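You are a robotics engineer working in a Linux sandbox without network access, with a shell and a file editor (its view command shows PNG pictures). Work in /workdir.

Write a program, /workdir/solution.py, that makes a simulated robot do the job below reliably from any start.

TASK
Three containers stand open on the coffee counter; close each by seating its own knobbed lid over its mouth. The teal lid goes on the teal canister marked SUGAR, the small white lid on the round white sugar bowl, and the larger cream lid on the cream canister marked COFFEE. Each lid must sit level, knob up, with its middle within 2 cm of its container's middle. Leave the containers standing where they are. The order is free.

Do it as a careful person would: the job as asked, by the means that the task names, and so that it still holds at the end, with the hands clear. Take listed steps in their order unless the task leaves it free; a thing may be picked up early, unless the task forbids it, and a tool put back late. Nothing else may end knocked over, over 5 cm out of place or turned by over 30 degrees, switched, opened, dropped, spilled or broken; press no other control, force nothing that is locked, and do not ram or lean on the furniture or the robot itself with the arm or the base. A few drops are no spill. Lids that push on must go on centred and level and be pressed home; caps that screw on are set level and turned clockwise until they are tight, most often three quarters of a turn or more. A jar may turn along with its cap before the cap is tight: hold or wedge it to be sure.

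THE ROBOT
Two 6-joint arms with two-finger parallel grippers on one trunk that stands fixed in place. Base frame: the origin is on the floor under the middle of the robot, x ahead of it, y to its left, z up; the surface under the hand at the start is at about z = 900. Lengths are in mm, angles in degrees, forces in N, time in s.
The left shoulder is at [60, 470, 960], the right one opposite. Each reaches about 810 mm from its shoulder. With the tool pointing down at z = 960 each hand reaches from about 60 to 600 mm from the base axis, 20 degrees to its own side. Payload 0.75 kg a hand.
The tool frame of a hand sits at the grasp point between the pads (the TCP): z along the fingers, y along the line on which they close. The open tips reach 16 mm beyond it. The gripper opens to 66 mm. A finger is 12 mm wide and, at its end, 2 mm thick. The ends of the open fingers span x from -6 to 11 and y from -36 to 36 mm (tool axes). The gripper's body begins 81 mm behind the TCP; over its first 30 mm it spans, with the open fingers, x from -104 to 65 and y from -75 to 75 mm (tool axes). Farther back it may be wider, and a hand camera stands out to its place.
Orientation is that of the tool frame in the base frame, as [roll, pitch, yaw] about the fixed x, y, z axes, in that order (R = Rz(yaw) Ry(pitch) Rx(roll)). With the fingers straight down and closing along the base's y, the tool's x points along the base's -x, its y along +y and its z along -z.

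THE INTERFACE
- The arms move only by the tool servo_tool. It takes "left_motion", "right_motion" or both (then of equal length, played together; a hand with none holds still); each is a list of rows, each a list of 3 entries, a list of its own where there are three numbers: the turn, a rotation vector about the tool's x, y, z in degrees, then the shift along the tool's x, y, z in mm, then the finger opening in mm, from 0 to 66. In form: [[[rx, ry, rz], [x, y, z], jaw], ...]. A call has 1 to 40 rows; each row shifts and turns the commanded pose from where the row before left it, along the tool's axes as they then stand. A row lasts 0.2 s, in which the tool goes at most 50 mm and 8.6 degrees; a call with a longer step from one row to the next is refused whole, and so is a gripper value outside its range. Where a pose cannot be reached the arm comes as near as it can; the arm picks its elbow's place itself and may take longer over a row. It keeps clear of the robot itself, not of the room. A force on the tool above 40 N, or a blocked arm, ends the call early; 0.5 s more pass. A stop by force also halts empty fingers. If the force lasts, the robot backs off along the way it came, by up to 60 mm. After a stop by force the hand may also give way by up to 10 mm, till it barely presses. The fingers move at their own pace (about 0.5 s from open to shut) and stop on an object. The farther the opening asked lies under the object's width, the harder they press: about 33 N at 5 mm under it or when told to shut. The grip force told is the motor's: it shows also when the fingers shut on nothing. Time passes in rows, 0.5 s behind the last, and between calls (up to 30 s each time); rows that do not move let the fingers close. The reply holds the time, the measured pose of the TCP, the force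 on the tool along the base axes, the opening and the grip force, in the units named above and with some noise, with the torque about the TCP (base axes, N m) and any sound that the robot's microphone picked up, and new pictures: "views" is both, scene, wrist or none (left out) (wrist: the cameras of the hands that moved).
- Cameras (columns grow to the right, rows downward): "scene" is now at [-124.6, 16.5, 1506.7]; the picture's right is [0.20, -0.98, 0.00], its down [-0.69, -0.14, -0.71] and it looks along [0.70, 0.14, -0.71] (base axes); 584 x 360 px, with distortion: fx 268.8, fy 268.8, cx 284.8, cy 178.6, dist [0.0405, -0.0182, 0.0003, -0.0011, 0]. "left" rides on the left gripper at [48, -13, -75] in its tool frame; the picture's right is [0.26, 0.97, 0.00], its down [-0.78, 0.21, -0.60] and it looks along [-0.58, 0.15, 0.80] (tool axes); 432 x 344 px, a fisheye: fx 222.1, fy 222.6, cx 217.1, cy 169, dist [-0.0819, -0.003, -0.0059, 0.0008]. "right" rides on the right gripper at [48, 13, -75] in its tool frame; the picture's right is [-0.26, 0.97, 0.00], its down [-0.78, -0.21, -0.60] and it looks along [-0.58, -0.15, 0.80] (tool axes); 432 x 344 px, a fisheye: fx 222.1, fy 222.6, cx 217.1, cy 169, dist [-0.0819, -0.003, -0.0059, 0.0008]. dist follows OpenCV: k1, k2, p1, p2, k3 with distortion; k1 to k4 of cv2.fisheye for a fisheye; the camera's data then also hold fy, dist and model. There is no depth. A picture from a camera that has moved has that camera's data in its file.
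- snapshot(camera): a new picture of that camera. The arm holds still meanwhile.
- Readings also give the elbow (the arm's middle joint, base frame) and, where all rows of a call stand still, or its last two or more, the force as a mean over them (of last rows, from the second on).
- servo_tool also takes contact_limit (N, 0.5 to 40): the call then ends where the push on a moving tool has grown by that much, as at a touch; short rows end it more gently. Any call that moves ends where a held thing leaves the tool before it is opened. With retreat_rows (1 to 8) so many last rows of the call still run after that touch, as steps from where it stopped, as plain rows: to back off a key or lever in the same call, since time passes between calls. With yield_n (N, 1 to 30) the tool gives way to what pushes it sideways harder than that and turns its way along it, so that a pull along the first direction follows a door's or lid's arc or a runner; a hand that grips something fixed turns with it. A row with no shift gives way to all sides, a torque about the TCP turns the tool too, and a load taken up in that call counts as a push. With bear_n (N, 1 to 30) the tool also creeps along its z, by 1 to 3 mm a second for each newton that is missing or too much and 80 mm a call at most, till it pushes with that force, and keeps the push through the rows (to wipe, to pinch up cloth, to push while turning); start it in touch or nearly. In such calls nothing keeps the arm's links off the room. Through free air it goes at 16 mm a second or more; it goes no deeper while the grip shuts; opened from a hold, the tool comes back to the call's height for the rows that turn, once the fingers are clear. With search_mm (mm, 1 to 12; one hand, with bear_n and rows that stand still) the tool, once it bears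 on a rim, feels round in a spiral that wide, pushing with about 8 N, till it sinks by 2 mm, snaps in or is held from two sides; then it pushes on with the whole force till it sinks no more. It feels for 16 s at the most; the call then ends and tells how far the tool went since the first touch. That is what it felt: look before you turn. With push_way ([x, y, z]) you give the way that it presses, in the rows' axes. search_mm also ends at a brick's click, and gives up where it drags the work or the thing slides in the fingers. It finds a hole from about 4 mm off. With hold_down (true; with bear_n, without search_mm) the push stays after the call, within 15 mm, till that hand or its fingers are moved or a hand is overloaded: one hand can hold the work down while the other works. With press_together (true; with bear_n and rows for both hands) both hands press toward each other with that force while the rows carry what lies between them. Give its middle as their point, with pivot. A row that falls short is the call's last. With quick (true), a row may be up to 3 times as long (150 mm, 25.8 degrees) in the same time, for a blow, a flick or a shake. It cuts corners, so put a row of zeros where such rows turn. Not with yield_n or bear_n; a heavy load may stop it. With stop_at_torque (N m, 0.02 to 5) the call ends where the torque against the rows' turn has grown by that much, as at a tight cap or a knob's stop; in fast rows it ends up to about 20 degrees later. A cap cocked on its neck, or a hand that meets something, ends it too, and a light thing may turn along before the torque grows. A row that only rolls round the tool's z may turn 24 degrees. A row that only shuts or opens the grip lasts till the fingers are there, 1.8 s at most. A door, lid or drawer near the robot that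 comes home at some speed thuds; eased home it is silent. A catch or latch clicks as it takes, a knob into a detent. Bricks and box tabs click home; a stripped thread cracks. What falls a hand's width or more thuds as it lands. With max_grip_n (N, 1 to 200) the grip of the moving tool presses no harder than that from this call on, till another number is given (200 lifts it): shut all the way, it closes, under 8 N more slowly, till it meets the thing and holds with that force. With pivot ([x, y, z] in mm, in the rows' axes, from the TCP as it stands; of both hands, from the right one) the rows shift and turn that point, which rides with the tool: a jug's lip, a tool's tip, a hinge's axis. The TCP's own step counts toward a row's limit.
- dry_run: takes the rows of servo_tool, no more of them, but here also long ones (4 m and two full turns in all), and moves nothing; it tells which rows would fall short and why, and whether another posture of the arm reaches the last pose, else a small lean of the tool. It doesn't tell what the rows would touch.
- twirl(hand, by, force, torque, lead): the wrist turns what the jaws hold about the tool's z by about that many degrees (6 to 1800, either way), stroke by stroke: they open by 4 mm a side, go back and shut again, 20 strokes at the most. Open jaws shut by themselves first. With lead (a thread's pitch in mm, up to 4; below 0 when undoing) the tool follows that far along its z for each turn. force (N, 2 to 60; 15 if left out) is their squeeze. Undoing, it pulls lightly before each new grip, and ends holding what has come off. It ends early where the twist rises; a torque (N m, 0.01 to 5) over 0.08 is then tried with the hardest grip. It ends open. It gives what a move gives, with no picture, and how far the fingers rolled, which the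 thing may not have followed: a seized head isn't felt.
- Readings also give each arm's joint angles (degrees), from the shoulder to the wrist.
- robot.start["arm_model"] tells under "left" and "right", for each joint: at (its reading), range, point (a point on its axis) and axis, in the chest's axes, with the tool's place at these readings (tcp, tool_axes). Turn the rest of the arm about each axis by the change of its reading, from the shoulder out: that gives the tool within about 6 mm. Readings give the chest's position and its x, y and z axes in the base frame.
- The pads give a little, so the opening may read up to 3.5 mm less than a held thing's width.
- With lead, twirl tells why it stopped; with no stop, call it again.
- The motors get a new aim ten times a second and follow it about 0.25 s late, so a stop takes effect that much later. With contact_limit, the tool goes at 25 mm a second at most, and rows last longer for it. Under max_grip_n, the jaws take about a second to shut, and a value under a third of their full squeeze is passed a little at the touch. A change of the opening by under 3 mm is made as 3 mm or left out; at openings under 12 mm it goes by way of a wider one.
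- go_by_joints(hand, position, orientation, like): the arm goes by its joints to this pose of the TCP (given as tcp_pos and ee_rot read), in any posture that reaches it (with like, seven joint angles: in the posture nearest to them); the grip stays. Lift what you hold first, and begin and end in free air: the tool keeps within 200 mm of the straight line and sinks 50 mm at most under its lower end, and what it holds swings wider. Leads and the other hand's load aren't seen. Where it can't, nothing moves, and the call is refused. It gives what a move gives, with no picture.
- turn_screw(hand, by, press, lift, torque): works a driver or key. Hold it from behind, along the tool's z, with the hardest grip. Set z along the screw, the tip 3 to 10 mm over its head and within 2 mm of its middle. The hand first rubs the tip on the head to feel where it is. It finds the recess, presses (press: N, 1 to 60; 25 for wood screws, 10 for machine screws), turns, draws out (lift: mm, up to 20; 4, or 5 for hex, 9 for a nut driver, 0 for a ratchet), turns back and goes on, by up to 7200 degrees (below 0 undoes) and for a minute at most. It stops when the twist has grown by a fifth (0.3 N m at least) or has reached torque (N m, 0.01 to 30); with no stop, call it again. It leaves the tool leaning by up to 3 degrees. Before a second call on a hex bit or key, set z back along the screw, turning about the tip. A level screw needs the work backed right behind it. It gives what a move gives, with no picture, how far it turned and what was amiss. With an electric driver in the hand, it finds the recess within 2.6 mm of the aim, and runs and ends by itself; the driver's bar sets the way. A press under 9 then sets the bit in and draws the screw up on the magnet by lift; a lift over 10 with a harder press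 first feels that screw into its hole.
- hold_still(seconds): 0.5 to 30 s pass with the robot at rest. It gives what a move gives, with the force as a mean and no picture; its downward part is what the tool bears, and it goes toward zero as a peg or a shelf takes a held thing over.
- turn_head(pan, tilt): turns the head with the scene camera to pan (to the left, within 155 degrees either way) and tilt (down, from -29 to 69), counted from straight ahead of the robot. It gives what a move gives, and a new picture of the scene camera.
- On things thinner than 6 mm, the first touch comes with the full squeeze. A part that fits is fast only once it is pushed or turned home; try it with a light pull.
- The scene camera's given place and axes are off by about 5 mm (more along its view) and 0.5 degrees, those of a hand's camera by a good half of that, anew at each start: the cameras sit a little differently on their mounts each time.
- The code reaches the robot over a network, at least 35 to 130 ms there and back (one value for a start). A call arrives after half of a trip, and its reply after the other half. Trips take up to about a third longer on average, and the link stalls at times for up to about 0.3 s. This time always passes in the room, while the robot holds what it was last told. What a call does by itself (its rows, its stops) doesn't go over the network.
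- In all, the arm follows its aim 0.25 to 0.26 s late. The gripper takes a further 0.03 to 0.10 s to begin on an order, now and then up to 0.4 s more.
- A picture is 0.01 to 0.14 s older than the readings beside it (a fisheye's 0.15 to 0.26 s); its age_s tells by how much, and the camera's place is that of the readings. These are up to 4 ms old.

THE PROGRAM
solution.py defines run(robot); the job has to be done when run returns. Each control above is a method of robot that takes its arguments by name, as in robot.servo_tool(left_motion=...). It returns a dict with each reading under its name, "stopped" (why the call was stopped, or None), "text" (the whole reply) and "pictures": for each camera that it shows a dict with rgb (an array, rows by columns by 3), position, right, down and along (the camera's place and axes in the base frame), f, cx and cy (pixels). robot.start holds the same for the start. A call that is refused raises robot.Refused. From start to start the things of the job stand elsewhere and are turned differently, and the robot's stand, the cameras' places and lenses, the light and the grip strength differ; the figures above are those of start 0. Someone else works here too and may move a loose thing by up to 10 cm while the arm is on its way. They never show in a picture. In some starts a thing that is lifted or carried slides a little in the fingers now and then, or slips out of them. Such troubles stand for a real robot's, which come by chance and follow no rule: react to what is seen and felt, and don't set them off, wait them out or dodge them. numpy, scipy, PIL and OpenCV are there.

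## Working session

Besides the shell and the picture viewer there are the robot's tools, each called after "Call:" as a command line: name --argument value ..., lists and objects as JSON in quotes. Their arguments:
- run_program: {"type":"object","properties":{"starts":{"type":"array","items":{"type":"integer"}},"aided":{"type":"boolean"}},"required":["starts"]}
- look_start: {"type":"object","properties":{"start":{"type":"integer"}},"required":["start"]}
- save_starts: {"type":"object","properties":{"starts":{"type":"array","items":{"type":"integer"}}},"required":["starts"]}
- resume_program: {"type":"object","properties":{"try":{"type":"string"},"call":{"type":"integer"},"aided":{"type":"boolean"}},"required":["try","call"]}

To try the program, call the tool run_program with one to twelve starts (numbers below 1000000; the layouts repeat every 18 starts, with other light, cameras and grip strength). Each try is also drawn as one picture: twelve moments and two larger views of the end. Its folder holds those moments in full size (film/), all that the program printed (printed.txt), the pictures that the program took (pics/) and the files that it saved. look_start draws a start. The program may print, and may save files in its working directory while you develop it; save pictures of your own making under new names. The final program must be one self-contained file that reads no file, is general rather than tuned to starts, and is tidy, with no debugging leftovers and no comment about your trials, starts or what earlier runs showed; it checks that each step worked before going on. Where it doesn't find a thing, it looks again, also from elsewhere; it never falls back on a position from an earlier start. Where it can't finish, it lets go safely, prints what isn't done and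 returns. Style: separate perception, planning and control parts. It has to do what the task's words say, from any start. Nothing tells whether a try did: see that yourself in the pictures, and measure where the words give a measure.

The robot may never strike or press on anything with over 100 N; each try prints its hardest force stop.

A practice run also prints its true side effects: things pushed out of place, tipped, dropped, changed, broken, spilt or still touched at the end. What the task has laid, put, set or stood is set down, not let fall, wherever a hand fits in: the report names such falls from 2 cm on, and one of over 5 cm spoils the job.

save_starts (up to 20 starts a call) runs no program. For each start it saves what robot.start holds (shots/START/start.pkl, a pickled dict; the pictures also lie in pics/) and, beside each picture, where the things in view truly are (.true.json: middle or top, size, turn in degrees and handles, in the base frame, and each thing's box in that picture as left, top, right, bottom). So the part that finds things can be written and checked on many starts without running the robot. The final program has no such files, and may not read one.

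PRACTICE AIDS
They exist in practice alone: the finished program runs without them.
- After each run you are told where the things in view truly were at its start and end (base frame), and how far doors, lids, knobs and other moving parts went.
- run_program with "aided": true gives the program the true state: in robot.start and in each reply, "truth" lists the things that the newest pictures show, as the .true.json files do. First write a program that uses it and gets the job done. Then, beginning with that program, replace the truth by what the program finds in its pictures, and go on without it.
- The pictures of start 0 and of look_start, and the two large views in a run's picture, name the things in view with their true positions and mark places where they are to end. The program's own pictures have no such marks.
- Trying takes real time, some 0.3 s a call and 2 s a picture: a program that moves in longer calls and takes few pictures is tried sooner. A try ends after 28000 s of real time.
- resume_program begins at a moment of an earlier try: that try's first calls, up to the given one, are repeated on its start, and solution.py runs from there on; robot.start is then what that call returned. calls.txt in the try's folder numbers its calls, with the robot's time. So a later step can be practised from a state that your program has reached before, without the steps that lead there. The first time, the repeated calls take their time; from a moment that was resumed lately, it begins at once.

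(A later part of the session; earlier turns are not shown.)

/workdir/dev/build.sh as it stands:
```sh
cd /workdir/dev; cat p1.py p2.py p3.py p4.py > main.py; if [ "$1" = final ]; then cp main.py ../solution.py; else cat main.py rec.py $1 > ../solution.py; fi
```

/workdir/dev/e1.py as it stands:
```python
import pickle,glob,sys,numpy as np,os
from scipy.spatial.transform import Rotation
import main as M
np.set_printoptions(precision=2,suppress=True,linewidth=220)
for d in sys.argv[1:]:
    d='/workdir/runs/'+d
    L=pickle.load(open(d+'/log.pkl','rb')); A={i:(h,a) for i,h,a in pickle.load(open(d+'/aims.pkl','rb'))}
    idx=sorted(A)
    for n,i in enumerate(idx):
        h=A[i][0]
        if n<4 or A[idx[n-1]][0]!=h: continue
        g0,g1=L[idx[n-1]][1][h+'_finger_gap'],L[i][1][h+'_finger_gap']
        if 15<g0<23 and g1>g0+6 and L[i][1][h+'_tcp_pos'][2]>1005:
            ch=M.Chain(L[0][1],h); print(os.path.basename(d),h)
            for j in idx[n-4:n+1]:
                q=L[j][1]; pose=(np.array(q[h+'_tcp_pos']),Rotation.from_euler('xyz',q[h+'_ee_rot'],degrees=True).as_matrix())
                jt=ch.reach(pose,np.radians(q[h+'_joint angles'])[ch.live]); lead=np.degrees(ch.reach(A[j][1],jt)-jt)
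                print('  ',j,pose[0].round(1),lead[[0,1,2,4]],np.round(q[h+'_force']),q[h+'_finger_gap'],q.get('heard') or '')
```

```bash
cd /workdir/dev && sh build.sh final; grep -h -E "HOME|pop" ../runs/024_*/dev.txt | cut -c5-60 | sort | uniq -c; sed -i 's/idx\[n-4:n+1\]/idx[n-2:n+2]/' e1.py; python3 e1.py 024_start1021 024_start16 024_start0 | cut -c1-110
```

```text
      3 HOME False
     18 HOME True
      4 TEXT heard: pop
024_start1021 right
   92 [ 499.  -228.5 1021.8] [ 0.11  1.64  0.81 -0.45] [-4. -1. 20.] 19.7 
   93 [ 499.1 -228.3 1021.9] [-0.    0.27  0.16 -0.1 ] [ 2.  2. 12.] 19.7 
   94 [ 498.8 -227.7 1022.5] [-0.07  0.24  0.36 -0.37] [-5. -2. -2.] 29.8 
   95 [ 498.1 -228.  1044.9] [-0.02 -1.97 -1.06  0.13] [ 1. -0. -9.] 29.8 
024_start1021 right
   117 [ 503.3 -230.7 1021.9] [0.23 0.64 0.43 0.47] [11.  6. 19.] 19.7 
   118 [ 503.3 -230.6 1021.9] [0.09 0.16 0.2  0.21] [ 8.  3. 14.] 19.7 
   119 [ 502.9 -230.5 1022.1] [0.05 0.17 0.25 0.05] [-6. -3. -4.] 29.8 
   120 [ 502.1 -230.7 1045. ] [ 0.07 -1.91 -1.1   0.19] [-0. -1. -9.] 29.8 
024_start1021 right
   145 [ 506.2 -232.4 1021.9] [-0.08  1.53  0.68 -0.46] [-2. -1. 19.] 19.6 
   146 [ 506.2 -232.4 1021.9] [ 0.    0.26  0.17 -0.24] [-8. -4.  4.] 19.6 
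   147 [ 505.9 -232.2 1022.1] [-0.07  0.25  0.26 -0.42] [-7. -4. -4.] 29.6 
   148 [ 505.6 -233.  1044.5] [ 0.09 -2.02 -1.04  0.12] [ 0.  2. -8.] 29.6 
024_start1021 left
   192 [ 458.7   60.3 1026.2] [0.02 0.17 0.93 0.71] [ 14. -16.  20.] 19.6 
   193 [ 458.6   60.4 1026.2] [ 0.01 -0.14  0.36  0.33] [-3.  5.  4.] 19.6 
   194 [ 458.9   61.3 1026. ] [ 0.12 -0.11  0.31  0.25] [ 2. -2.  6.] 29.4 
   195 [ 457.9   60.6 1048. ] [-0.09 -0.24 -1.33  0.51] [-13.  14.  -9.] 29.6 
024_start1021 left
   217 [ 459.    58.7 1026. ] [0.44 0.13 0.99 0.55] [ 16. -11.  19.] 19.8 
   218 [ 458.9   58.6 1025.9] [ 0.21 -0.19  0.44  0.25] [-0.  4.  5.] 19.8 
   219 [ 458.5   58.8 1025.9] [ 0.13 -0.23  0.57 -0.04] [-1.  2.  3.] 29.6 
   220 [ 458.9   57.9 1051.2] [-0.02 -0.31 -0.69  0.24] [-14.  16.  -9.] 29.8 
024_start1021 left
   244 [ 456.6   55.1 1025.4] [0.12 0.46 1.37 0.59] [ 9. -9. 20.] 19.9 
   245 [ 456.1   54.9 1025.6] [-0.03 -0.18  0.54 -0.02] [-10.  12.   1.] 19.8 
   246 [ 456.4   55.4 1025.8] [-0.01 -0.15  0.52 -0.05] [-9. 10.  1.] 29.8 
   247 [ 457.1   54.5 1049.9] [-0.   -0.35 -0.86  0.44] [-16.  16.  -9.] 29.8 
024_start16 right
   93 [ 490.6  -55.2 1022.8] [ 0.01  1.31  1.07 -0.15] [ 6.  6. 24.] 19.7 
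   94 [ 490.8  -54.3 1022.9] [-0.06  0.01  0.1   0.28] [ 9.  9. 16.] 20.1 
   95 [ 490.4  -54.1 1023. ] [-0.07  0.04  0.06  0.28] [-6. -6. -3.] 29.9 
   96 [ 490.3  -54.  1046.9] [-0.04 -0.39 -0.73 -0.07] [-17. -17.  -9.] 29.9 
024_start16 right
   118 [ 493.7  -53.6 1023.2] [-0.06 -0.22  0.92  0.32] [15. 14. 18.] 20.1 
   119 [ 493.6  -53.7 1023.3] [-0.03 -0.29  0.55  0.19] [-2. -2.  6.] 20.1 
   120 [ 493.3  -53.8 1023.1] [-0.08 -0.29  0.55  0.1 ] [-7. -7. -5.] 29.9 
   121 [ 493.7  -53.1 1047.2] [-0.05 -0.62 -0.32 -0.25] [-18. -18. -10.] 29.9 
024_start16 right
   146 [ 493.3  -54.6 1023. ] [-0.12  0.45  0.54  0.06] [ 7.  6. 19.] 19.7 
   147 [ 493.2  -54.5 1023. ] [-0.1  -0.04  0.21 -0.02] [-3. -5.  8.] 19.7 
   148 [ 492.7  -54.5 1023. ] [-0.14 -0.02  0.22 -0.14] [-6. -6. -5.] 29.6 
   149 [ 492.5  -54.5 1046.5] [-0.06 -0.52 -0.53 -0.34] [-17. -16.  -9.] 29.6 
024_start16 left
   225 [ 385.7  185.6 1022. ] [ 0.19  0.11  0.77 -0.17] [ 7. -5. 17.] 19.7 
   226 [ 385.7  185.6 1022. ] [ 0.17  0.04  0.64 -0.16] [ 4. -2. 15.] 19.7 
   227 [ 384.8  184.  1022.1] [-0.02  0.13  0.45  0.25] [ 5. -5. 14.] 29.6 
   228 [ 384.4  184.7 1043.9] [ 0.06 -1.66 -1.22  0.36] [ -1.   1. -10.] 29.6 
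024_start16 left
   250 [ 389.7  186.1 1020.7] [-0.08  0.27  0.89  0.07] [ 9. -7. 19.] 19.7 
   251 [ 389.7  186.1 1020.7] [-0.16  0.08  0.55  0.03] [ 3. -0. 12.] 19.7 
   252 [ 389.1  185.7 1020.5] [-0.07  0.1   0.48  0.06] [ 4. -2.  9.] 29.6 
   253 [ 389.3  185.6 1042.1] [-0.05 -1.9  -0.97  0.26] [ 0.  1. -9.] 29.6 
024_start16 left
   275 [ 393.4  188.6 1020.5] [-0.36  0.36  0.96  0.47] [ 8. -8. 18.] 19.7 
   276 [ 393.4  188.6 1020.5] [-0.19  0.07  0.5   0.24] [ 5. -7. 14.] 19.7 
   277 [ 393.   188.2 1020.7] [-0.19  0.13  0.43  0.33] [ 4. -6. 13.] 29.6 
   278 [ 393.2  188.1 1041.5] [-0.06 -2.04 -0.91  0.13] [ -1.   0. -10.] 29.6 
024_start0 right
   139 [ 570.6 -154.4 1019.6] [0.17 1.24 1.52 0.4 ] [13.  8. 21.] 19.5 
   140 [ 570.4 -154.3 1019.7] [ 0.05 -0.13  0.4  -0.16] [-10.  -7.  -0.] 19.5 
   141 [ 570.9 -154.  1020.2] [ 0.06 -0.14  0.43  0.02] [10.  8.  5.] 29.4 
   142 [ 572.3 -153.8 1047.5] [ 0.11 -2.48 -0.06 -0.34] [ -1.  -0. -10.] 29.4 
024_start0 right
   166 [ 574.1 -153.2 1019.4] [ 0.37 -0.17  1.57 -0.24] [16.  9. 17.] 19.8 
   167 [ 574.1 -153.6 1019.2] [ 0.24 -0.38  0.75 -0.29] [-7. -5.  0.] 19.8 
   168 [ 575.2 -153.9 1019.6] [ 0.32 -0.43  0.82 -0.11] [12.  8.  6.] 29.8 
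   169 [ 576.6 -153.4 1050.9] [ 0.02 -0.61  0.74 -1.  ] [-20. -12. -10.] 29.8 
024_start0 right
   198 [ 574.2 -152.2 1019. ] [0.21 2.1  1.53 0.11] [-3. -3. 17.] 19.8 
   199 [ 573.7 -152.3 1019.2] [ 0.02 -0.19  0.66 -0.76] [-20. -11.  -6.] 19.8 
   200 [ 574.5 -152.3 1019.7] [ 0.07 -0.22  0.72 -0.59] [13.  8.  6.] 29.8 
   201 [ 576.  -152.1 1050.5] [ 0.07 -0.43  0.47 -0.72] [-21. -12.  -9.] 29.8 
024_start0 left
   278 [ 461.8  161.8 1020.4] [0.2  0.94 0.43 1.2 ] [11. -7. 17.] 19.8 
   279 [ 461.8  161.8 1020.4] [0.11 0.17 0.11 0.47] [ 3. -1.  9.] 19.8 
   280 [ 462.   162.4 1020.3] [0.15 0.2  0.05 0.5 ] [3. 0. 6.] 29.8 
   281 [ 461.7  163.1 1043.5] [ 0.09 -2.1  -0.69 -0.34] [ 1.  0. -8.] 29.8 
024_start0 left
   304 [ 462.9  159.6 1020.4] [-0.02  0.75  0.61  0.58] [ 12. -11.  20.] 19.8 
   305 [ 462.9  159.7 1020.4] [0.   0.13 0.21 0.23] [ 8. -6. 12.] 19.8 
   306 [ 463.6  161.2 1020.1] [0.2  0.19 0.07 0.31] [ 8. -6. 10.] 29.4 
   307 [ 463.3  162.  1042.3] [ 0.12 -2.18 -0.76 -0.3 ] [ -1.   1. -10.] 29.8 
024_start0 left
   334 [ 463.1  156.2 1019.9] [-0.07  2.1   0.73  0.73] [ 2. -1. 22.] 19.5 
   335 [ 463.2  156.2 1019.8] [0.07 0.2  0.12 0.13] [-2.  2.  7.] 19.5 
   336 [ 463.3  156.2 1020.4] [0.13 0.26 0.13 0.17] [-2.  0.  0.] 29.4 
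   337 [ 463.5  156.3 1041. ] [ 0.06 -2.16 -1.25  0.55] [ -2.   1. -10.] 29.4 
```

```bash
cd /workdir/dev && grep -B3 -A7 "heard: pop" ../runs/024_*/dev.txt | sed 's#../runs/024_##; s#/dev.txt##' | cut -c1-150; grep -h "heard" ../runs/024_*/dev.txt | cut -c5- | sort | uniq -c
```

```text
start0-185    settle [ 0.1 -0.5  0.8] [-2.2  2.2 -4. ] [4. 2. 7.] 1021.80
start0-186    settle [ 0.  -0.6 -0.9] [-2.3  2.8 -3.1] [5. 2. 8.] 1019.70
start0-187   locate cream lid [ 574.5 -151.   972.2] d [ 0.4 -0.3  0.1] ax [ 1.6 -1.5] 0.84 0.1s true [573.0, -147.0, 997.0] 0
start0:188 TEXT heard: pop
start0-189   locate cream lid [ 574.6 -150.7  972.1] d [ 0.7 -0.8  0.3] ax [ 1.1 -1.7] 0.82 0.0s true [573.0, -147.0, 997.0] 0 | knob [ 3.3 -0.8  8.1]
start0-189    gap is_sunk 0.31 0.90 [ 4.8  2.  -0.6]
start0-190 TEXT heard: snap
start0-190    press [1.6 1.1 3.3] [-3.3  0.5 -6.2] [12.  7. 12.] 1019.30
start0-191    press [1.7 1.  3.4] [-5.3 -0.7 -9.8] [15.  9. 14.] 1019.20
start0-192    press [-0.2 -0.3  3.7] [ -5.2  -0.5 -13.4] [ 0. -1.  7.] 1019.40
start0-193    press [-0.5 -0.5  3.4] [ -4.4  -0.6 -16.8] [ 4.  1. 11.] 1019.30
--
start0-296    settle [-0.2 -0.4  0. ] [ 0.2 -2.4  1. ] [ 4. -2.  7.] 1022.70
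start0-297    settle [-0.8 -0.1 -1.5] [ 2.2 -0.7  2.5] [ 3. -3.  8.] 1020.30
start0-298   locate teal lid [461.3 158.8 973. ] d [ 0.  -0.4 -0.1] ax [1.2 0.5] 0.82 0.1s true [459.0, 157.0, 998.0] 0
start0:299 TEXT heard: pop
start0-300   locate teal lid [464.1 159.9 973.5] d [ 0.9  1.4 -0. ] ax [ 0.3 -0. ] 0.79 0.0s true [461.0, 158.0, 998.0] 1 | knob [2.4 0.9 8.1] gap 19.
start0-300    gap is_sunk 1.50 1.26 [ 2.8 -1.5  0.3]
start0-301 TEXT heard: snap
start0-301    press [ 0.6 -0.9  3.1] [-0.4  0.1 -1.4] [10. -8. 15.] 1020.40
start0-302    press [ 0.6 -0.9  3.5] [-1.   1.1 -4.9] [ 6. -6. 14.] 1020.40
start0-303    press [ 0.5 -0.8  3.5] [-1.6  2.  -8.4] [ 9. -7. 15.] 1020.40
start0-304    press [ 0.6 -0.8  3.5] [ -2.2   2.8 -11.8] [ 12. -11.  20.] 1020.40
--
start1021-235    settle [ 0.1 -0.9 -0.4] [-0.2  2.6  3.6] [ 4. -3.  7.] 1027.30
start1021-236    settle [-0.5  0.1 -1.5] [0.4 2.4 5. ] [ 0. -1.  4.] 1024.70
start1021-237   locate teal lid [455.9  52.3 977.9] d [ 0.4 -0.1  0.3] ax [2.4 4.8] 0.90 0.1s true [458.0, 55.0, 998.0] 0
start1021:238 TEXT heard: pop
start1021-239   locate teal lid [457.9  52.9 980.1] d [ 2.1  2.2 -0.4] ax [-0.3  2.4] 0.89 0.0s true [458.0, 55.0, 1000.0] 4 | knob [2.3 0.4 8. ] gap 
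start1021-239    gap is_sunk 4.68 3.65 [ 1.  -3.5  1.7]
start1021-240    press [ 0.7 -0.5  3.5] [-0.5  3.7 -1. ] [ 8. -8. 14.] 1027.20
start1021-241 TEXT heard: snap
start1021-241    press [ 0.6 -0.5  1.6] [-1.   4.  -4.6] [-4.  5.  5.] 1025.30
start1021-242    press [ 0.6 -0.5  3.5] [-1.6  4.5 -8. ] [ 8. -7. 15.] 1025.30
start1021-243    press [ 0.7 -0.4  3.5] [ -2.3   4.9 -11.5] [ 2. -3. 13.] 1025.30
--
start16-137    settle [-0.6  0.9  0.8] [-0.7 -3.8 29.1] [16. 16.  4.] 1023.60
start16-138    settle [-0.8  0.2 -2.4] [-0.1 -4.2 30.4] [10. 10. -1.] 1020.40
start16-139   locate cream lid [496.7 -53.  975.4] d [0.3 0.  0.2] ax [-2.8  0.1] 0.76 0.1s true [495.0, -59.0, 998.0] 0
start16:140 TEXT heard: pop
start16-141   locate cream lid [497.9 -52.5 975.9] d [ 1.9  1.3 -2.5] ax [-3.6 -0.8] 0.75 0.0s true [495.0, -59.0, 998.0] 0 | knob [ 1.8 -0.4  9.2] ga
start16-141    gap is_sunk 2.56 1.59 [6.3 3.6 1.4]
start16-142 TEXT heard: snap
start16-142    press [0.3 0.4 2.8] [-0.5 -3.4 22.4] [14. 14.  6.] 1023.00
start16-143    press [0.2 0.4 3.4] [-0.6 -3.7 19. ] [17. 18. 10.] 1022.90
start16-144    press [ 0.1 -0.   3.7] [ 0.9 -2.2 -1.7] [-8. -8.  4.] 1023.10
start16-145    press [ 0.1 -0.   3.5] [ 0.8 -2.2 -5.2] [-4. -3.  8.] 1023.10
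      4 TEXT heard: pop
     10 TEXT heard: snap
```

```bash
cd /workdir/dev && sh build.sh final && cp main.py final_v2.py && md5sum ../solution.py && diff final_v1.py ../solution.py | grep '^>' ; awk 'length>120' ../solution.py; grep -n -i -E "truth|pickle|open\(|debug|LOG\(|trial|practice" ../solution.py; python3 -m pyflakes ../solution.py 2>&1 | head; sed -n 1,30p ../solution.py
```

```text
de1288579240119ca3353f0450532562  ../solution.py
> TOUCH = 17.0        # force reading, friction included, at which a lid surely rests on something
> PRESS = 33.0        # force reading up to which a lid is pressed home
> LIGHT_PUSH = 8.0    # a command this many mm too low presses with a few newtons
> SEATED = 4.0        # largest measured gap under a lid that is all the way down
> STRAY = 140.0       # how far a thing may get from its place by being pushed or dropped
> TRIES = 10          # per container; the later half only after the others have had their turn
>         for retreat in (0, 25, 25, 50, 50):
>                     inward = unit((self.chain.shoulder - self.aim[0]) * [1, 1, 0])
>                     self.play(between(self.aim, (self.aim[0] + retreat * (UP + 0.7 * inward), self.aim[1]), 15.0))
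>         """Takes the push off, except for a light one on a snapped lid, which the least pull may pop off."""
>         neutral = (self.pose[0] + offset[:3], turn(offset[3:] / 200) @ self.pose[1])
>         kept = LIGHT_PUSH / max(LIGHT_PUSH, neutral[0][2] - self.aim[0][2]) if self.pressed_home else 0.0
>         self.play(between(self.aim, part_way(neutral, self.aim, kept), 8.0))
>     """Where a lid meets its container's rim, by the readings of one hand with these axes, and how it was left."""
>     covered: bool = False
>         """Eases the push on the lid, opens a little and rises clear before it opens fully."""
>         lid = locate(self.arm.look(), pair.lid, mouth.rim.moved(-pair.sink * mouth.rim.axis), 16, 7)
>         if not lid or abs(gap_under(pair, lid, mouth.rim)) > SEATED or level_distance(lid.foot, mouth.rim.foot) > 16:
>         """Where a thing may be: where it was left, where the head sees or half sees it, on or behind other things."""
>         places = [self.things[kind.name].foot] if kind.name in self.things else []
>             places.insert(0 if pair in self.mouths and self.mouths[pair].covered else 1, own.at(pair.seat))
>         yield from places
>             mouth.covered = worker.loaded and worker.is_sunk(pair, mouth)
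265:        self.colour = np.log(self.rgb) @ OPPONENT
python3.13: No module named pyflakes
"""Closes two canisters and a sugar bowl, each with its own knobbed lid.

The head camera finds the things. As the hands' readings are off by more than a lid's play, the
empty hand first measures the mouth from the very pose in which it will set the lid on. It then
takes the lid by the knob, measures it in the fingers with the same camera, seats it and checks it.

Lengths are in mm. Poses are (position, rotation matrix) in the base frame.
"""
import itertools
import re
from contextlib import suppress
from dataclasses import dataclass, field, replace

import cv2
import numpy as np
from scipy.spatial.transform import Rotation

UP = np.array([0.0, 0.0, 1.0])
HANDS = ("left", "right")
COUNTER = 900.0
WORK_AREA = ((160, 760), (-540, 540))


class Trouble(Exception):
    """A step did not work out as planned."""


def unit(v):
    return v / (np.linalg.norm(v, axis=-1, keepdims=True) + 1e-12)
```

Call:
run_program --starts '[2016,2017,2018,2019,2020,2021,2022,2023,2024]'

```text
start 2016: the program ran to its end; ended at 248 s after 147 calls; force stops 0; side effects: none; picture: runs/025_start2016/film.png
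truly, at the start (base frame, mm): lid middle [370.0, 250.0, 922.0], turned -90.0 degrees; canister middle [460.0, 160.0, 945.0], turned -90.0 degrees; sugar bowl lid middle [408.0, -125.0, 918.0], turned -157.0 degrees; sugar bowl middle [522.0, 24.0, 932.0], turned 129.0 degrees; lid middle [370.0, -250.0, 922.0], turned -90.0 degrees; canister middle [569.0, -149.0, 945.0], turned 87.0 degrees; milk jug middle [565.0, 287.0, 955.0], turned -118.0 degrees
truly, at the end (base frame, mm): lid middle [459.0, 157.0, 998.0], turned -92.0 degrees; canister middle [459.0, 157.0, 945.0], turned -90.0 degrees; sugar bowl lid middle [523.0, 25.0, 976.0], turned -127.0 degrees; sugar bowl middle [523.0, 25.0, 932.0], turned 129.0 degrees; lid middle [568.0, -149.0, 997.0], turned -95.0 degrees; canister middle [568.0, -149.0, 945.0], turned 86.0 degrees; blue latte cup middle [576.0, 434.0, 932.0], turned 110.0 degrees; milk jug middle [565.0, 287.0, 955.0], turned -118.0 degrees; dose dial middle [693.0, 431.0, 1176.0], turned to 60.0 degrees (shut 0.0, open 60.0); grind button middle [696.0, 474.0, 1168.0], slid to -0.0 (shut 0.0, open 2.0); power button middle [702.0, 474.0, 1192.0], slid to -0.0 (shut 0.0, open 2.0); program button middle [699.0, 386.0, 1180.0], slid to -0.0 (shut 0.0, open 2.0); one-cup button middle [699.0, 355.0, 1180.0], slid to -0.0 (shut 0.0, open 2.0); two-cup button middle [699.0, 324.0, 1180.0], slid to -0.0 (shut 0.0, open 2.0); bar cloth middle [618.0, -303.0, 901.0], its own corners [[539.0, -218.0, 901.0], [534.0, -377.0, 901.0], [693.0, -384.0, 903.0], [698.0, -225.0, 901.0]], 100% lying open; top coffee cabinet drawer middle [505.0, 350.0, 771.0], slid to 0.0 (shut 0.0, open 475.0)
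truly, parts that move: grind button slides from 0 (shut) to 2 (open) mm: -0 at the start, -0 to -0 on the way, -0 at the end; dose dial turns from 0 (shut) to 60 (open) degrees: 60 at the start, 60 to 60 on the way, 60 at the end; power button slides from 0 (shut) to 2 (open) mm: -0 at the start, -0 to -0 on the way, -0 at the end; program button slides from 0 (shut) to 2 (open) mm: -0 at the start, -0 to -0 on the way, -0 at the end; one-cup button slides from 0 (shut) to 2 (open) mm: -0 at the start, -0 to -0 on the way, -0 at the end; two-cup button slides from 0 (shut) to 2 (open) mm: -0 at the start, -0 to -0 on the way, -0 at the end; top coffee cabinet drawer slides from 0 (shut) to 475 (open) mm: 0 at the start, 0 to 0 on the way, 0 at the end; steam wand turns from 0 (shut) to 45 (open) degrees: -0 at the start, -0 to -0 on the way, -0 at the end

start 2017: the program ran to its end; ended at 289 s after 177 calls; force stops 0; side effects: none; picture: runs/025_start2017/film.png
truly, at the start (base frame, mm): lid middle [370.0, 250.0, 922.0], turned -90.0 degrees; canister middle [564.0, 130.0, 945.0], turned 5.0 degrees; sugar bowl lid middle [334.0, 51.0, 918.0], turned 53.0 degrees; sugar bowl middle [465.0, -14.0, 932.0], turned -147.0 degrees; lid middle [370.0, -250.0, 922.0], turned -90.0 degrees; canister middle [502.0, -152.0, 945.0], turned 174.0 degrees; milk jug middle [565.0, 287.0, 955.0], turned -118.0 degrees
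truly, at the end (base frame, mm): lid middle [567.0, 131.0, 997.0], turned -93.0 degrees; canister middle [567.0, 131.0, 945.0], turned 5.0 degrees; sugar bowl lid middle [466.0, -15.0, 976.0], turned 58.0 degrees; sugar bowl middle [465.0, -14.0, 932.0], turned -147.0 degrees; lid middle [505.0, -154.0, 998.0], turned -90.0 degrees; canister middle [505.0, -154.0, 945.0], turned 174.0 degrees; blue latte cup middle [576.0, 434.0, 932.0], turned 110.0 degrees; milk jug middle [565.0, 287.0, 955.0], turned -118.0 degrees; dose dial middle [693.0, 431.0, 1176.0], turned to 60.0 degrees (shut 0.0, open 60.0); grind button middle [696.0, 474.0, 1168.0], slid to -0.0 (shut 0.0, open 2.0); power button middle [702.0, 474.0, 1192.0], slid to -0.0 (shut 0.0, open 2.0); program button middle [699.0, 386.0, 1180.0], slid to -0.0 (shut 0.0, open 2.0); one-cup button middle [699.0, 355.0, 1180.0], slid to -0.0 (shut 0.0, open 2.0); bar cloth middle [618.0, -303.0, 901.0], its own corners [[539.0, -218.0, 901.0], [534.0, -377.0, 901.0], [693.0, -384.0, 903.0], [698.0, -225.0, 901.0]], 100% lying open; two-cup button middle [699.0, 324.0, 1180.0], slid to -0.0 (shut 0.0, open 2.0); top coffee cabinet drawer middle [505.0, 350.0, 771.0], slid to 0.0 (shut 0.0, open 475.0)
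truly, parts that move: dose dial turns from 0 (shut) to 60 (open) degrees: 60 at the start, 60 to 60 on the way, 60 at the end; grind button slides from 0 (shut) to 2 (open) mm: -0 at the start, -0 to -0 on the way, -0 at the end; power button slides from 0 (shut) to 2 (open) mm: -0 at the start, -0 to -0 on the way, -0 at the end; program button slides from 0 (shut) to 2 (open) mm: -0 at the start, -0 to -0 on the way, -0 at the end; one-cup button slides from 0 (shut) to 2 (open) mm: -0 at the start, -0 to -0 on the way, -0 at the end; two-cup button slides from 0 (shut) to 2 (open) mm: -0 at the start, -0 to -0 on the way, -0 at the end; top coffee cabinet drawer slides from 0 (shut) to 475 (open) mm: 0 at the start, 0 to 0 on the way, 0 at the end; steam wand turns from 0 (shut) to 45 (open) degrees: -0 at the start, -0 to -0 on the way, -0 at the end
SUGAR canister: stopped in row 7 (left hand): the held thing left the tool; the commanded pose is now the measured one

start 2018: the program ran to its end; ended at 236 s after 145 calls; force stops 0; side effects: none; picture: runs/025_start2018/film.png
truly, at the start (base frame, mm): lid middle [320.0, 150.0, 922.0], turned -90.0 degrees; canister middle [330.0, 19.0, 945.0], turned 48.0 degrees; sugar bowl lid middle [296.0, -191.0, 918.0], turned -93.0 degrees; sugar bowl middle [487.0, -81.0, 932.0], turned -155.0 degrees; lid middle [320.0, -350.0, 922.0], turned -90.0 degrees; canister middle [453.0, -251.0, 945.0], turned -95.0 degrees; milk jug middle [515.0, 186.0, 955.0], turned -118.0 degrees; bar cloth middle [568.0, -403.0, 901.0], its own corners [[489.0, -318.0, 901.0], [484.0, -477.0, 901.0], [643.0, -484.0, 903.0], [648.0, -325.0, 901.0]], 100% lying open; steam wand middle [657.0, 203.0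, 1097.0], turned to -0.0 degrees (shut 0.0, open 45.0); two-cup button middle [649.0, 224.0, 1180.0], slid to -0.0 (shut 0.0, open 2.0); blue latte cup middle [526.0, 334.0, 932.0], turned 110.0 degrees; one-cup button middle [649.0, 255.0, 1180.0], slid to -0.0 (shut 0.0, open 2.0); top coffee cabinet drawer middle [455.0, 250.0, 771.0], slid to 0.0 (shut 0.0, open 475.0); program button middle [649.0, 286.0, 1180.0], slid to -0.0 (shut 0.0, open 2.0)
truly, at the end (base frame, mm): lid middle [331.0, 17.0, 998.0], turned -99.0 degrees; canister middle [331.0, 17.0, 945.0], turned 48.0 degrees; sugar bowl lid middle [488.0, -79.0, 976.0], turned -102.0 degrees; sugar bowl middle [488.0, -80.0, 932.0], turned -156.0 degrees; lid middle [452.0, -248.0, 998.0], turned -86.0 degrees; canister middle [452.0, -248.0, 945.0], turned -95.0 degrees; blue latte cup middle [526.0, 334.0, 932.0], turned 110.0 degrees; bar cloth middle [568.0, -403.0, 901.0], its own corners [[489.0, -318.0, 901.0], [484.0, -477.0, 901.0], [643.0, -484.0, 903.0], [648.0, -325.0, 901.0]], 100% lying open; grind button middle [646.0, 374.0, 1168.0], slid to -0.0 (shut 0.0, open 2.0); power button middle [652.0, 374.0, 1192.0], slid to -0.0 (shut 0.0, open 2.0); dose dial middle [643.0, 331.0, 1176.0], turned to 60.0 degrees (shut 0.0, open 60.0); milk jug middle [515.0, 186.0, 955.0], turned -118.0 degrees; program button middle [649.0, 286.0, 1180.0], slid to -0.0 (shut 0.0, open 2.0); tumbler middle [635.0, 560.0, 946.0], turned -90.0 degrees; one-cup button middle [649.0, 255.0, 1180.0], slid to -0.0 (shut 0.0, open 2.0); portafilter middle [635.0, 286.0, 1104.0], turned -104.0 degrees
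truly, parts that move: steam wand turns from 0 (shut) to 45 (open) degrees: -0 at the start, -0 to -0 on the way, -0 at the end; two-cup button slides from 0 (shut) to 2 (open) mm: -0 at the start, -0 to -0 on the way, -0 at the end; one-cup button slides from 0 (shut) to 2 (open) mm: -0 at the start, -0 to -0 on the way, -0 at the end; top coffee cabinet drawer slides from 0 (shut) to 475 (open) mm: 0 at the start, 0 to 0 on the way, 0 at the end; program button slides from 0 (shut) to 2 (open) mm: -0 at the start, -0 to -0 on the way, -0 at the end; grind button slides from 0 (shut) to 2 (open) mm: -0 at the start, -0 to -0 on the way, -0 at the end; power button slides from 0 (shut) to 2 (open) mm: -0 at the start, -0 to -0 on the way, -0 at the end; dose dial turns from 0 (shut) to 60 (open) degrees: 60 at the start, 60 to 60 on the way, 60 at the end

start 2019: the program ran to its end; ended at 254 s after 164 calls; force stops 0; side effects: none; picture: runs/025_start2019/film.png
truly, at the start (base frame, mm): lid middle [370.0, 150.0, 922.0], turned -90.0 degrees; canister middle [460.0, 60.0, 945.0], turned -90.0 degrees; sugar bowl lid middle [402.0, -195.0, 918.0], turned 80.0 degrees; sugar bowl middle [483.0, -63.0, 932.0], turned -105.0 degrees; lid middle [370.0, -350.0, 922.0], turned -90.0 degrees; canister middle [574.0, -254.0, 945.0], turned -103.0 degrees; blue latte cup middle [576.0, 334.0, 932.0], turned 110.0 degrees; grind button middle [696.0, 374.0, 1168.0], slid to -0.0 (shut 0.0, open 2.0); power button middle [702.0, 374.0, 1192.0], slid to -0.0 (shut 0.0, open 2.0); dose dial middle [693.0, 331.0, 1176.0], turned to 60.0 degrees (shut 0.0, open 60.0); tumbler middle [685.0, 560.0, 946.0], turned -90.0 degrees; program button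 middle [699.0, 286.0, 1180.0], slid to -0.0 (shut 0.0, open 2.0); milk jug middle [565.0, 187.0, 955.0], turned -118.0 degrees; one-cup button middle [699.0, 255.0, 1180.0], slid to -0.0 (shut 0.0, open 2.0); drip tray middle [724.0, 331.0, 935.0], turned -90.0 degrees; portafilter middle [685.0, 286.0, 1104.0], turned -104.0 degrees
truly, at the end (base frame, mm): lid middle [458.0, 57.0, 997.0], turned -88.0 degrees; canister middle [458.0, 57.0, 945.0], turned -91.0 degrees; sugar bowl lid middle [484.0, -61.0, 976.0], turned 86.0 degrees; sugar bowl middle [485.0, -61.0, 932.0], turned -106.0 degrees; lid middle [577.0, -255.0, 998.0], turned -87.0 degrees; canister middle [577.0, -255.0, 945.0], turned -103.0 degrees; blue latte cup middle [576.0, 334.0, 932.0], turned 110.0 degrees; bar cloth middle [618.0, -403.0, 901.0], its own corners [[539.0, -318.0, 901.0], [534.0, -477.0, 901.0], [693.0, -484.0, 903.0], [698.0, -325.0, 901.0]], 100% lying open; grind button middle [696.0, 374.0, 1168.0], slid to -0.0 (shut 0.0, open 2.0); power button middle [702.0, 374.0, 1192.0], slid to -0.0 (shut 0.0, open 2.0); dose dial middle [693.0, 331.0, 1176.0], turned to 60.0 degrees (shut 0.0, open 60.0); milk jug middle [565.0, 187.0, 955.0], turned -118.0 degrees; tumbler middle [685.0, 560.0, 946.0], turned -90.0 degrees
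truly, parts that move: grind button slides from 0 (shut) to 2 (open) mm: -0 at the start, -0 to -0 on the way, -0 at the end; power button slides from 0 (shut) to 2 (open) mm: -0 at the start, -0 to -0 on the way, -0 at the end; dose dial turns from 0 (shut) to 60 (open) degrees: 60 at the start, 60 to 60 on the way, 60 at the end; program button slides from 0 (shut) to 2 (open) mm: -0 at the start, -0 to -0 on the way, -0 at the end; one-cup button slides from 0 (shut) to 2 (open) mm: -0 at the start, -0 to -0 on the way, -0 at the end; steam wand turns from 0 (shut) to 45 (open) degrees: -0 at the start, -0 to -0 on the way, -0 at the end; two-cup button slides from 0 (shut) to 2 (open) mm: -0 at the start, -0 to -0 on the way, -0 at the end; steam dial turns from 0 (shut) to 60 (open) degrees: 0 at the start, 0 to 0 on the way, 0 at the end

start 2020: the program ran to its end; ended at 343 s after 198 calls; force stops 0; side effects: none; picture: runs/025_start2020/film.png
truly, at the start (base frame, mm): lid middle [320.0, 200.0, 922.0], turned -90.0 degrees; canister middle [410.0, 110.0, 945.0], turned -90.0 degrees; sugar bowl lid middle [259.0, -48.0, 918.0], turned -93.0 degrees; sugar bowl middle [486.0, -41.0, 932.0], turned -36.0 degrees; lid middle [320.0, -300.0, 922.0], turned -90.0 degrees; canister middle [407.0, -171.0, 945.0], turned -97.0 degrees; milk jug middle [515.0, 237.0, 955.0], turned -118.0 degrees; bar cloth middle [568.0, -353.0, 901.0], its own corners [[489.0, -268.0, 901.0], [484.0, -427.0, 901.0], [643.0, -434.0, 903.0], [648.0, -275.0, 901.0]], 100% lying open; steam wand middle [657.0, 254.0, 1097.0], turned to -0.0 degrees (shut 0.0, open 45.0); blue latte cup middle [526.0, 384.0, 932.0], turned 110.0 degrees; two-cup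 button middle [649.0, 274.0, 1180.0], slid to -0.0 (shut 0.0, open 2.0); one-cup button middle [649.0, 305.0, 1180.0], slid to -0.0 (shut 0.0, open 2.0); top coffee cabinet drawer middle [455.0, 300.0, 771.0], slid to 0.0 (shut 0.0, open 475.0)
truly, at the end (base frame, mm): lid middle [411.0, 110.0, 998.0], turned -90.0 degrees; canister middle [411.0, 110.0, 945.0], turned -90.0 degrees; sugar bowl lid middle [489.0, -41.0, 976.0], turned -117.0 degrees; sugar bowl middle [488.0, -41.0, 932.0], turned -36.0 degrees; lid middle [407.0, -166.0, 997.0], turned -83.0 degrees; canister middle [406.0, -166.0, 945.0], turned -97.0 degrees; blue latte cup middle [526.0, 384.0, 932.0], turned 110.0 degrees; grind button middle [646.0, 424.0, 1168.0], slid to -0.0 (shut 0.0, open 2.0); dose dial middle [643.0, 381.0, 1176.0], turned to 60.0 degrees (shut 0.0, open 60.0); power button middle [652.0, 424.0, 1192.0], slid to -0.0 (shut 0.0, open 2.0); milk jug middle [515.0, 237.0, 955.0], turned -118.0 degrees; bar cloth middle [568.0, -353.0, 901.0], its own corners [[489.0, -268.0, 901.0], [484.0, -427.0, 901.0], [643.0, -434.0, 903.0], [648.0, -275.0, 901.0]], 100% lying open; program button middle [649.0, 336.0, 1180.0], slid to -0.0 (shut 0.0, open 2.0); one-cup button middle [649.0, 305.0, 1180.0], slid to -0.0 (shut 0.0, open 2.0); portafilter middle [635.0, 336.0, 1104.0], turned -104.0 degrees; two-cup button middle [649.0, 274.0, 1180.0], slid to -0.0 (shut 0.0, open 2.0)
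truly, parts that move: steam wand turns from 0 (shut) to 45 (open) degrees: -0 at the start, -0 to -0 on the way, -0 at the end; two-cup button slides from 0 (shut) to 2 (open) mm: -0 at the start, -0 to -0 on the way, -0 at the end; one-cup button slides from 0 (shut) to 2 (open) mm: -0 at the start, -0 to -0 on the way, -0 at the end; top coffee cabinet drawer slides from 0 (shut) to 475 (open) mm: 0 at the start, 0 to 0 on the way, 0 at the end; grind button slides from 0 (shut) to 2 (open) mm: -0 at the start, -0 to -0 on the way, -0 at the end; dose dial turns from 0 (shut) to 60 (open) degrees: 60 at the start, 60 to 60 on the way, 60 at the end; power button slides from 0 (shut) to 2 (open) mm: -0 at the start, -0 to -0 on the way, -0 at the end; program button slides from 0 (shut) to 2 (open) mm: -0 at the start, -0 to -0 on the way, -0 at the end
sugar bowl: stopped in row 11 (right hand): the held thing left the tool; the commanded pose is now the measured one
sugar bowl: the white lid is not where it was

start 2021: the program ran to its end; ended at 238 s after 147 calls; force stops 0; side effects: none; picture: runs/025_start2021/film.png
truly, at the start (base frame, mm): lid middle [320.0, 200.0, 922.0], turned -90.0 degrees; canister middle [513.0, 75.0, 945.0], turned -80.0 degrees; sugar bowl lid middle [278.0, -86.0, 918.0], turned -104.0 degrees; sugar bowl middle [516.0, -67.0, 932.0], turned -115.0 degrees; lid middle [320.0, -300.0, 922.0], turned -90.0 degrees; canister middle [519.0, -200.0, 945.0], turned 75.0 degrees; milk jug middle [515.0, 237.0, 955.0], turned -118.0 degrees; bar cloth middle [568.0, -353.0, 901.0], its own corners [[489.0, -268.0, 901.0], [484.0, -427.0, 901.0], [643.0, -434.0, 903.0], [648.0, -275.0, 901.0]], 100%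 lying open; steam wand middle [657.0, 254.0, 1097.0], turned to -0.0 degrees (shut 0.0, open 45.0); two-cup button middle [649.0, 274.0, 1180.0], slid to -0.0 (shut 0.0, open 2.0)
truly, at the end (base frame, mm): lid middle [516.0, 76.0, 997.0], turned -87.0 degrees; canister middle [516.0, 76.0, 945.0], turned -79.0 degrees; sugar bowl lid middle [516.0, -65.0, 976.0], turned -109.0 degrees; sugar bowl middle [516.0, -66.0, 932.0], turned -115.0 degrees; lid middle [521.0, -201.0, 998.0], turned -94.0 degrees; canister middle [521.0, -201.0, 945.0], turned 75.0 degrees; blue latte cup middle [526.0, 384.0, 932.0], turned 110.0 degrees; grind button middle [646.0, 424.0, 1168.0], slid to -0.0 (shut 0.0, open 2.0); dose dial middle [643.0, 381.0, 1176.0], turned to 60.0 degrees (shut 0.0, open 60.0); power button middle [652.0, 424.0, 1192.0], slid to -0.0 (shut 0.0, open 2.0); milk jug middle [515.0, 237.0, 955.0], turned -118.0 degrees; bar cloth middle [568.0, -353.0, 901.0], its own corners [[489.0, -268.0, 901.0], [484.0, -427.0, 901.0], [643.0, -434.0, 903.0], [648.0, -275.0, 901.0]], 100% lying open; program button middle [649.0, 336.0, 1180.0], slid to -0.0 (shut 0.0, open 2.0); one-cup button middle [649.0, 305.0, 1180.0], slid to -0.0 (shut 0.0, open 2.0); portafilter middle [635.0, 336.0, 1104.0], turned -104.0 degrees; two-cup button middle [649.0, 274.0, 1180.0], slid to -0.0 (shut 0.0, open 2.0)
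truly, parts that move: steam wand turns from 0 (shut) to 45 (open) degrees: -0 at the start, -0 to -0 on the way, -0 at the end; two-cup button slides from 0 (shut) to 2 (open) mm: -0 at the start, -0 to -0 on the way, -0 at the end; grind button slides from 0 (shut) to 2 (open) mm: -0 at the start, -0 to -0 on the way, -0 at the end; dose dial turns from 0 (shut) to 60 (open) degrees: 60 at the start, 60 to 60 on the way, 60 at the end; power button slides from 0 (shut) to 2 (open) mm: -0 at the start, -0 to -0 on the way, -0 at the end; program button slides from 0 (shut) to 2 (open) mm: -0 at the start, -0 to -0 on the way, -0 at the end; one-cup button slides from 0 (shut) to 2 (open) mm: -0 at the start, -0 to -0 on the way, -0 at the end; steam dial turns from 0 (shut) to 60 (open) degrees: 0 at the start, 0 to 0 on the way, 0 at the end

start 2022: the program ran to its end; ended at 247 s after 150 calls; force stops 0; side effects: none; picture: runs/025_start2022/film.png
truly, at the start (base frame, mm): lid middle [320.0, 250.0, 922.0], turned -90.0 degrees; canister middle [484.0, 106.0, 945.0], turned -103.0 degrees; sugar bowl lid middle [275.0, -4.0, 918.0], turned 118.0 degrees; sugar bowl middle [422.0, -44.0, 932.0], turned 81.0 degrees; lid middle [320.0, -250.0, 922.0], turned -90.0 degrees; canister middle [410.0, -160.0, 945.0], turned -90.0 degrees; milk jug middle [515.0, 286.0, 955.0], turned -118.0 degrees; bar cloth middle [568.0, -303.0, 901.0], its own corners [[489.0, -218.0, 901.0], [484.0, -377.0, 901.0], [643.0, -384.0, 903.0], [648.0, -225.0, 901.0]], 100% lying open; two-cup button middle [649.0, 324.0, 1180.0], slid to -0.0 (shut 0.0, open 2.0); steam wand middle [657.0, 303.0, 1097.0], turned to -0.0 degrees (shut 0.0, open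 45.0)
truly, at the end (base frame, mm): lid middle [483.0, 100.0, 998.0], turned -89.0 degrees; canister middle [483.0, 100.0, 945.0], turned -104.0 degrees; sugar bowl lid middle [421.0, -45.0, 976.0], turned 131.0 degrees; sugar bowl middle [422.0, -44.0, 932.0], turned 82.0 degrees; lid middle [411.0, -160.0, 998.0], turned -89.0 degrees; canister middle [411.0, -160.0, 945.0], turned -90.0 degrees; blue latte cup middle [526.0, 434.0, 932.0], turned 110.0 degrees; milk jug middle [515.0, 286.0, 955.0], turned -118.0 degrees; grind button middle [646.0, 474.0, 1168.0], slid to -0.0 (shut 0.0, open 2.0); dose dial middle [643.0, 431.0, 1176.0], turned to 60.0 degrees (shut 0.0, open 60.0); power button middle [652.0, 474.0, 1192.0], slid to -0.0 (shut 0.0, open 2.0); program button middle [649.0, 386.0, 1180.0], slid to -0.0 (shut 0.0, open 2.0); one-cup button middle [649.0, 355.0, 1180.0], slid to -0.0 (shut 0.0, open 2.0); two-cup button middle [649.0, 324.0, 1180.0], slid to -0.0 (shut 0.0, open 2.0); portafilter middle [635.0, 386.0, 1104.0], turned -104.0 degrees; bar cloth middle [568.0, -303.0, 901.0], its own corners [[489.0, -218.0, 901.0], [484.0, -377.0, 901.0], [643.0, -384.0, 903.0], [648.0, -225.0, 901.0]], 100% lying open
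truly, parts that move: two-cup button slides from 0 (shut) to 2 (open) mm: -0 at the start, -0 to -0 on the way, -0 at the end; steam wand turns from 0 (shut) to 45 (open) degrees: -0 at the start, -0 to -0 on the way, -0 at the end; grind button slides from 0 (shut) to 2 (open) mm: -0 at the start, -0 to -0 on the way, -0 at the end; dose dial turns from 0 (shut) to 60 (open) degrees: 60 at the start, 60 to 60 on the way, 60 at the end; power button slides from 0 (shut) to 2 (open) mm: -0 at the start, -0 to -0 on the way, -0 at the end; program button slides from 0 (shut) to 2 (open) mm: -0 at the start, -0 to -0 on the way, -0 at the end; one-cup button slides from 0 (shut) to 2 (open) mm: -0 at the start, -0 to -0 on the way, -0 at the end; steam dial turns from 0 (shut) to 60 (open) degrees: 0 at the start, 0 to 0 on the way, 0 at the end

start 2023: the program ran to its end; ended at 276 s after 161 calls; force stops 0; side effects: none; picture: runs/025_start2023/film.png
truly, at the start (base frame, mm): lid middle [370.0, 200.0, 922.0], turned -90.0 degrees; canister middle [429.0, 84.0, 945.0], turned 96.0 degrees; sugar bowl lid middle [311.0, -74.0, 918.0], turned 59.0 degrees; sugar bowl middle [597.0, -19.0, 932.0], turned 134.0 degrees; lid middle [370.0, -300.0, 922.0], turned -90.0 degrees; canister middle [542.0, -192.0, 945.0], turned 20.0 degrees; milk jug middle [565.0, 237.0, 955.0], turned -118.0 degrees; bar cloth middle [618.0, -353.0, 901.0], its own corners [[539.0, -268.0, 901.0], [534.0, -427.0, 901.0], [693.0, -434.0, 903.0], [698.0, -275.0, 901.0]], 100% lying open; blue latte cup middle [576.0, 384.0, 932.0], turned 110.0 degrees
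truly, at the end (base frame, mm): lid middle [430.0, 83.0, 998.0], turned -95.0 degrees; canister middle [430.0, 83.0, 945.0], turned 95.0 degrees; sugar bowl lid middle [599.0, -18.0, 976.0], turned 68.0 degrees; sugar bowl middle [598.0, -19.0, 932.0], turned 134.0 degrees; lid middle [545.0, -191.0, 998.0], turned -89.0 degrees; canister middle [545.0, -191.0, 945.0], turned 19.0 degrees; blue latte cup middle [576.0, 384.0, 932.0], turned 110.0 degrees; milk jug middle [565.0, 237.0, 955.0], turned -118.0 degrees; grind button middle [696.0, 424.0, 1168.0], slid to -0.0 (shut 0.0, open 2.0); dose dial middle [693.0, 381.0, 1176.0], turned to 60.0 degrees (shut 0.0, open 60.0); bar cloth middle [618.0, -353.0, 901.0], its own corners [[539.0, -268.0, 901.0], [534.0, -427.0, 901.0], [693.0, -434.0, 903.0], [698.0, -275.0, 901.0]], 100% lying open; power button middle [702.0, 424.0, 1192.0], slid to -0.0 (shut 0.0, open 2.0); program button middle [699.0, 336.0, 1180.0], slid to -0.0 (shut 0.0, open 2.0); one-cup button middle [699.0, 305.0, 1180.0], slid to -0.0 (shut 0.0, open 2.0)
truly, parts that move: grind button slides from 0 (shut) to 2 (open) mm: -0 at the start, -0 to -0 on the way, -0 at the end; dose dial turns from 0 (shut) to 60 (open) degrees: 60 at the start, 60 to 60 on the way, 60 at the end; power button slides from 0 (shut) to 2 (open) mm: -0 at the start, -0 to -0 on the way, -0 at the end; program button slides from 0 (shut) to 2 (open) mm: -0 at the start, -0 to -0 on the way, -0 at the end; one-cup button slides from 0 (shut) to 2 (open) mm: -0 at the start, -0 to -0 on the way, -0 at the end; steam wand turns from 0 (shut) to 45 (open) degrees: -0 at the start, -0 to -0 on the way, -0 at the end; steam dial turns from 0 (shut) to 60 (open) degrees: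 0 at the start, 0 to 0 on the way, 0 at the end; two-cup button slides from 0 (shut) to 2 (open) mm: -0 at the start, -0 to -0 on the way, -0 at the end
sugar bowl: the white lid is not where it was

start 2024: the program ran to its end; ended at 265 s after 154 calls; force stops 0; side effects: none; picture: runs/025_start2024/film.png
truly, at the start (base frame, mm): lid middle [420.0, 300.0, 922.0], turned -90.0 degrees; canister middle [466.0, 135.0, 945.0], turned -172.0 degrees; sugar bowl lid middle [433.0, 12.0, 918.0], turned -22.0 degrees; sugar bowl middle [624.0, 117.0, 932.0], turned -78.0 degrees; lid middle [420.0, -200.0, 922.0], turned -90.0 degrees; canister middle [593.0, -12.0, 945.0], turned 14.0 degrees; milk jug middle [615.0, 337.0, 955.0], turned -118.0 degrees
truly, at the end (base frame, mm): lid middle [468.0, 136.0, 997.0], turned -106.0 degrees; canister middle [468.0, 136.0, 945.0], turned -172.0 degrees; sugar bowl lid middle [625.0, 116.0, 976.0], turned -65.0 degrees; sugar bowl middle [625.0, 116.0, 932.0], turned -78.0 degrees; lid middle [594.0, -12.0, 998.0], turned -99.0 degrees; canister middle [594.0, -12.0, 945.0], turned 14.0 degrees; blue latte cup middle [626.0, 484.0, 932.0], turned 110.0 degrees; milk jug middle [615.0, 337.0, 955.0], turned -118.0 degrees; top coffee cabinet drawer middle [555.0, 400.0, 771.0], slid to 0.0 (shut 0.0, open 475.0)
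truly, parts that move: steam wand turns from 0 (shut) to 45 (open) degrees: -0 at the start, -0 to -0 on the way, -0 at the end; two-cup button slides from 0 (shut) to 2 (open) mm: -0 at the start, -0 to -0 on the way, -0 at the end; steam dial turns from 0 (shut) to 60 (open) degrees: 0 at the start, 0 to 0 on the way, 0 at the end; one-cup button slides from 0 (shut) to 2 (open) mm: -0 at the start, -0 to -0 on the way, -0 at the end; program button slides from 0 (shut) to 2 (open) mm: -0 at the start, -0 to -0 on the way, -0 at the end; dose dial turns from 0 (shut) to 60 (open) degrees: 60 at the start, 60 to 60 on the way, 60 at the end; top coffee cabinet drawer slides from 0 (shut) to 475 (open) mm: 0 at the start, 0 to 0 on the way, 0 at the end; right cupboard door turns from 0 (shut) to 108 (open) degrees: 0 at the start, 0 to 0 on the way, 0 at the end
```

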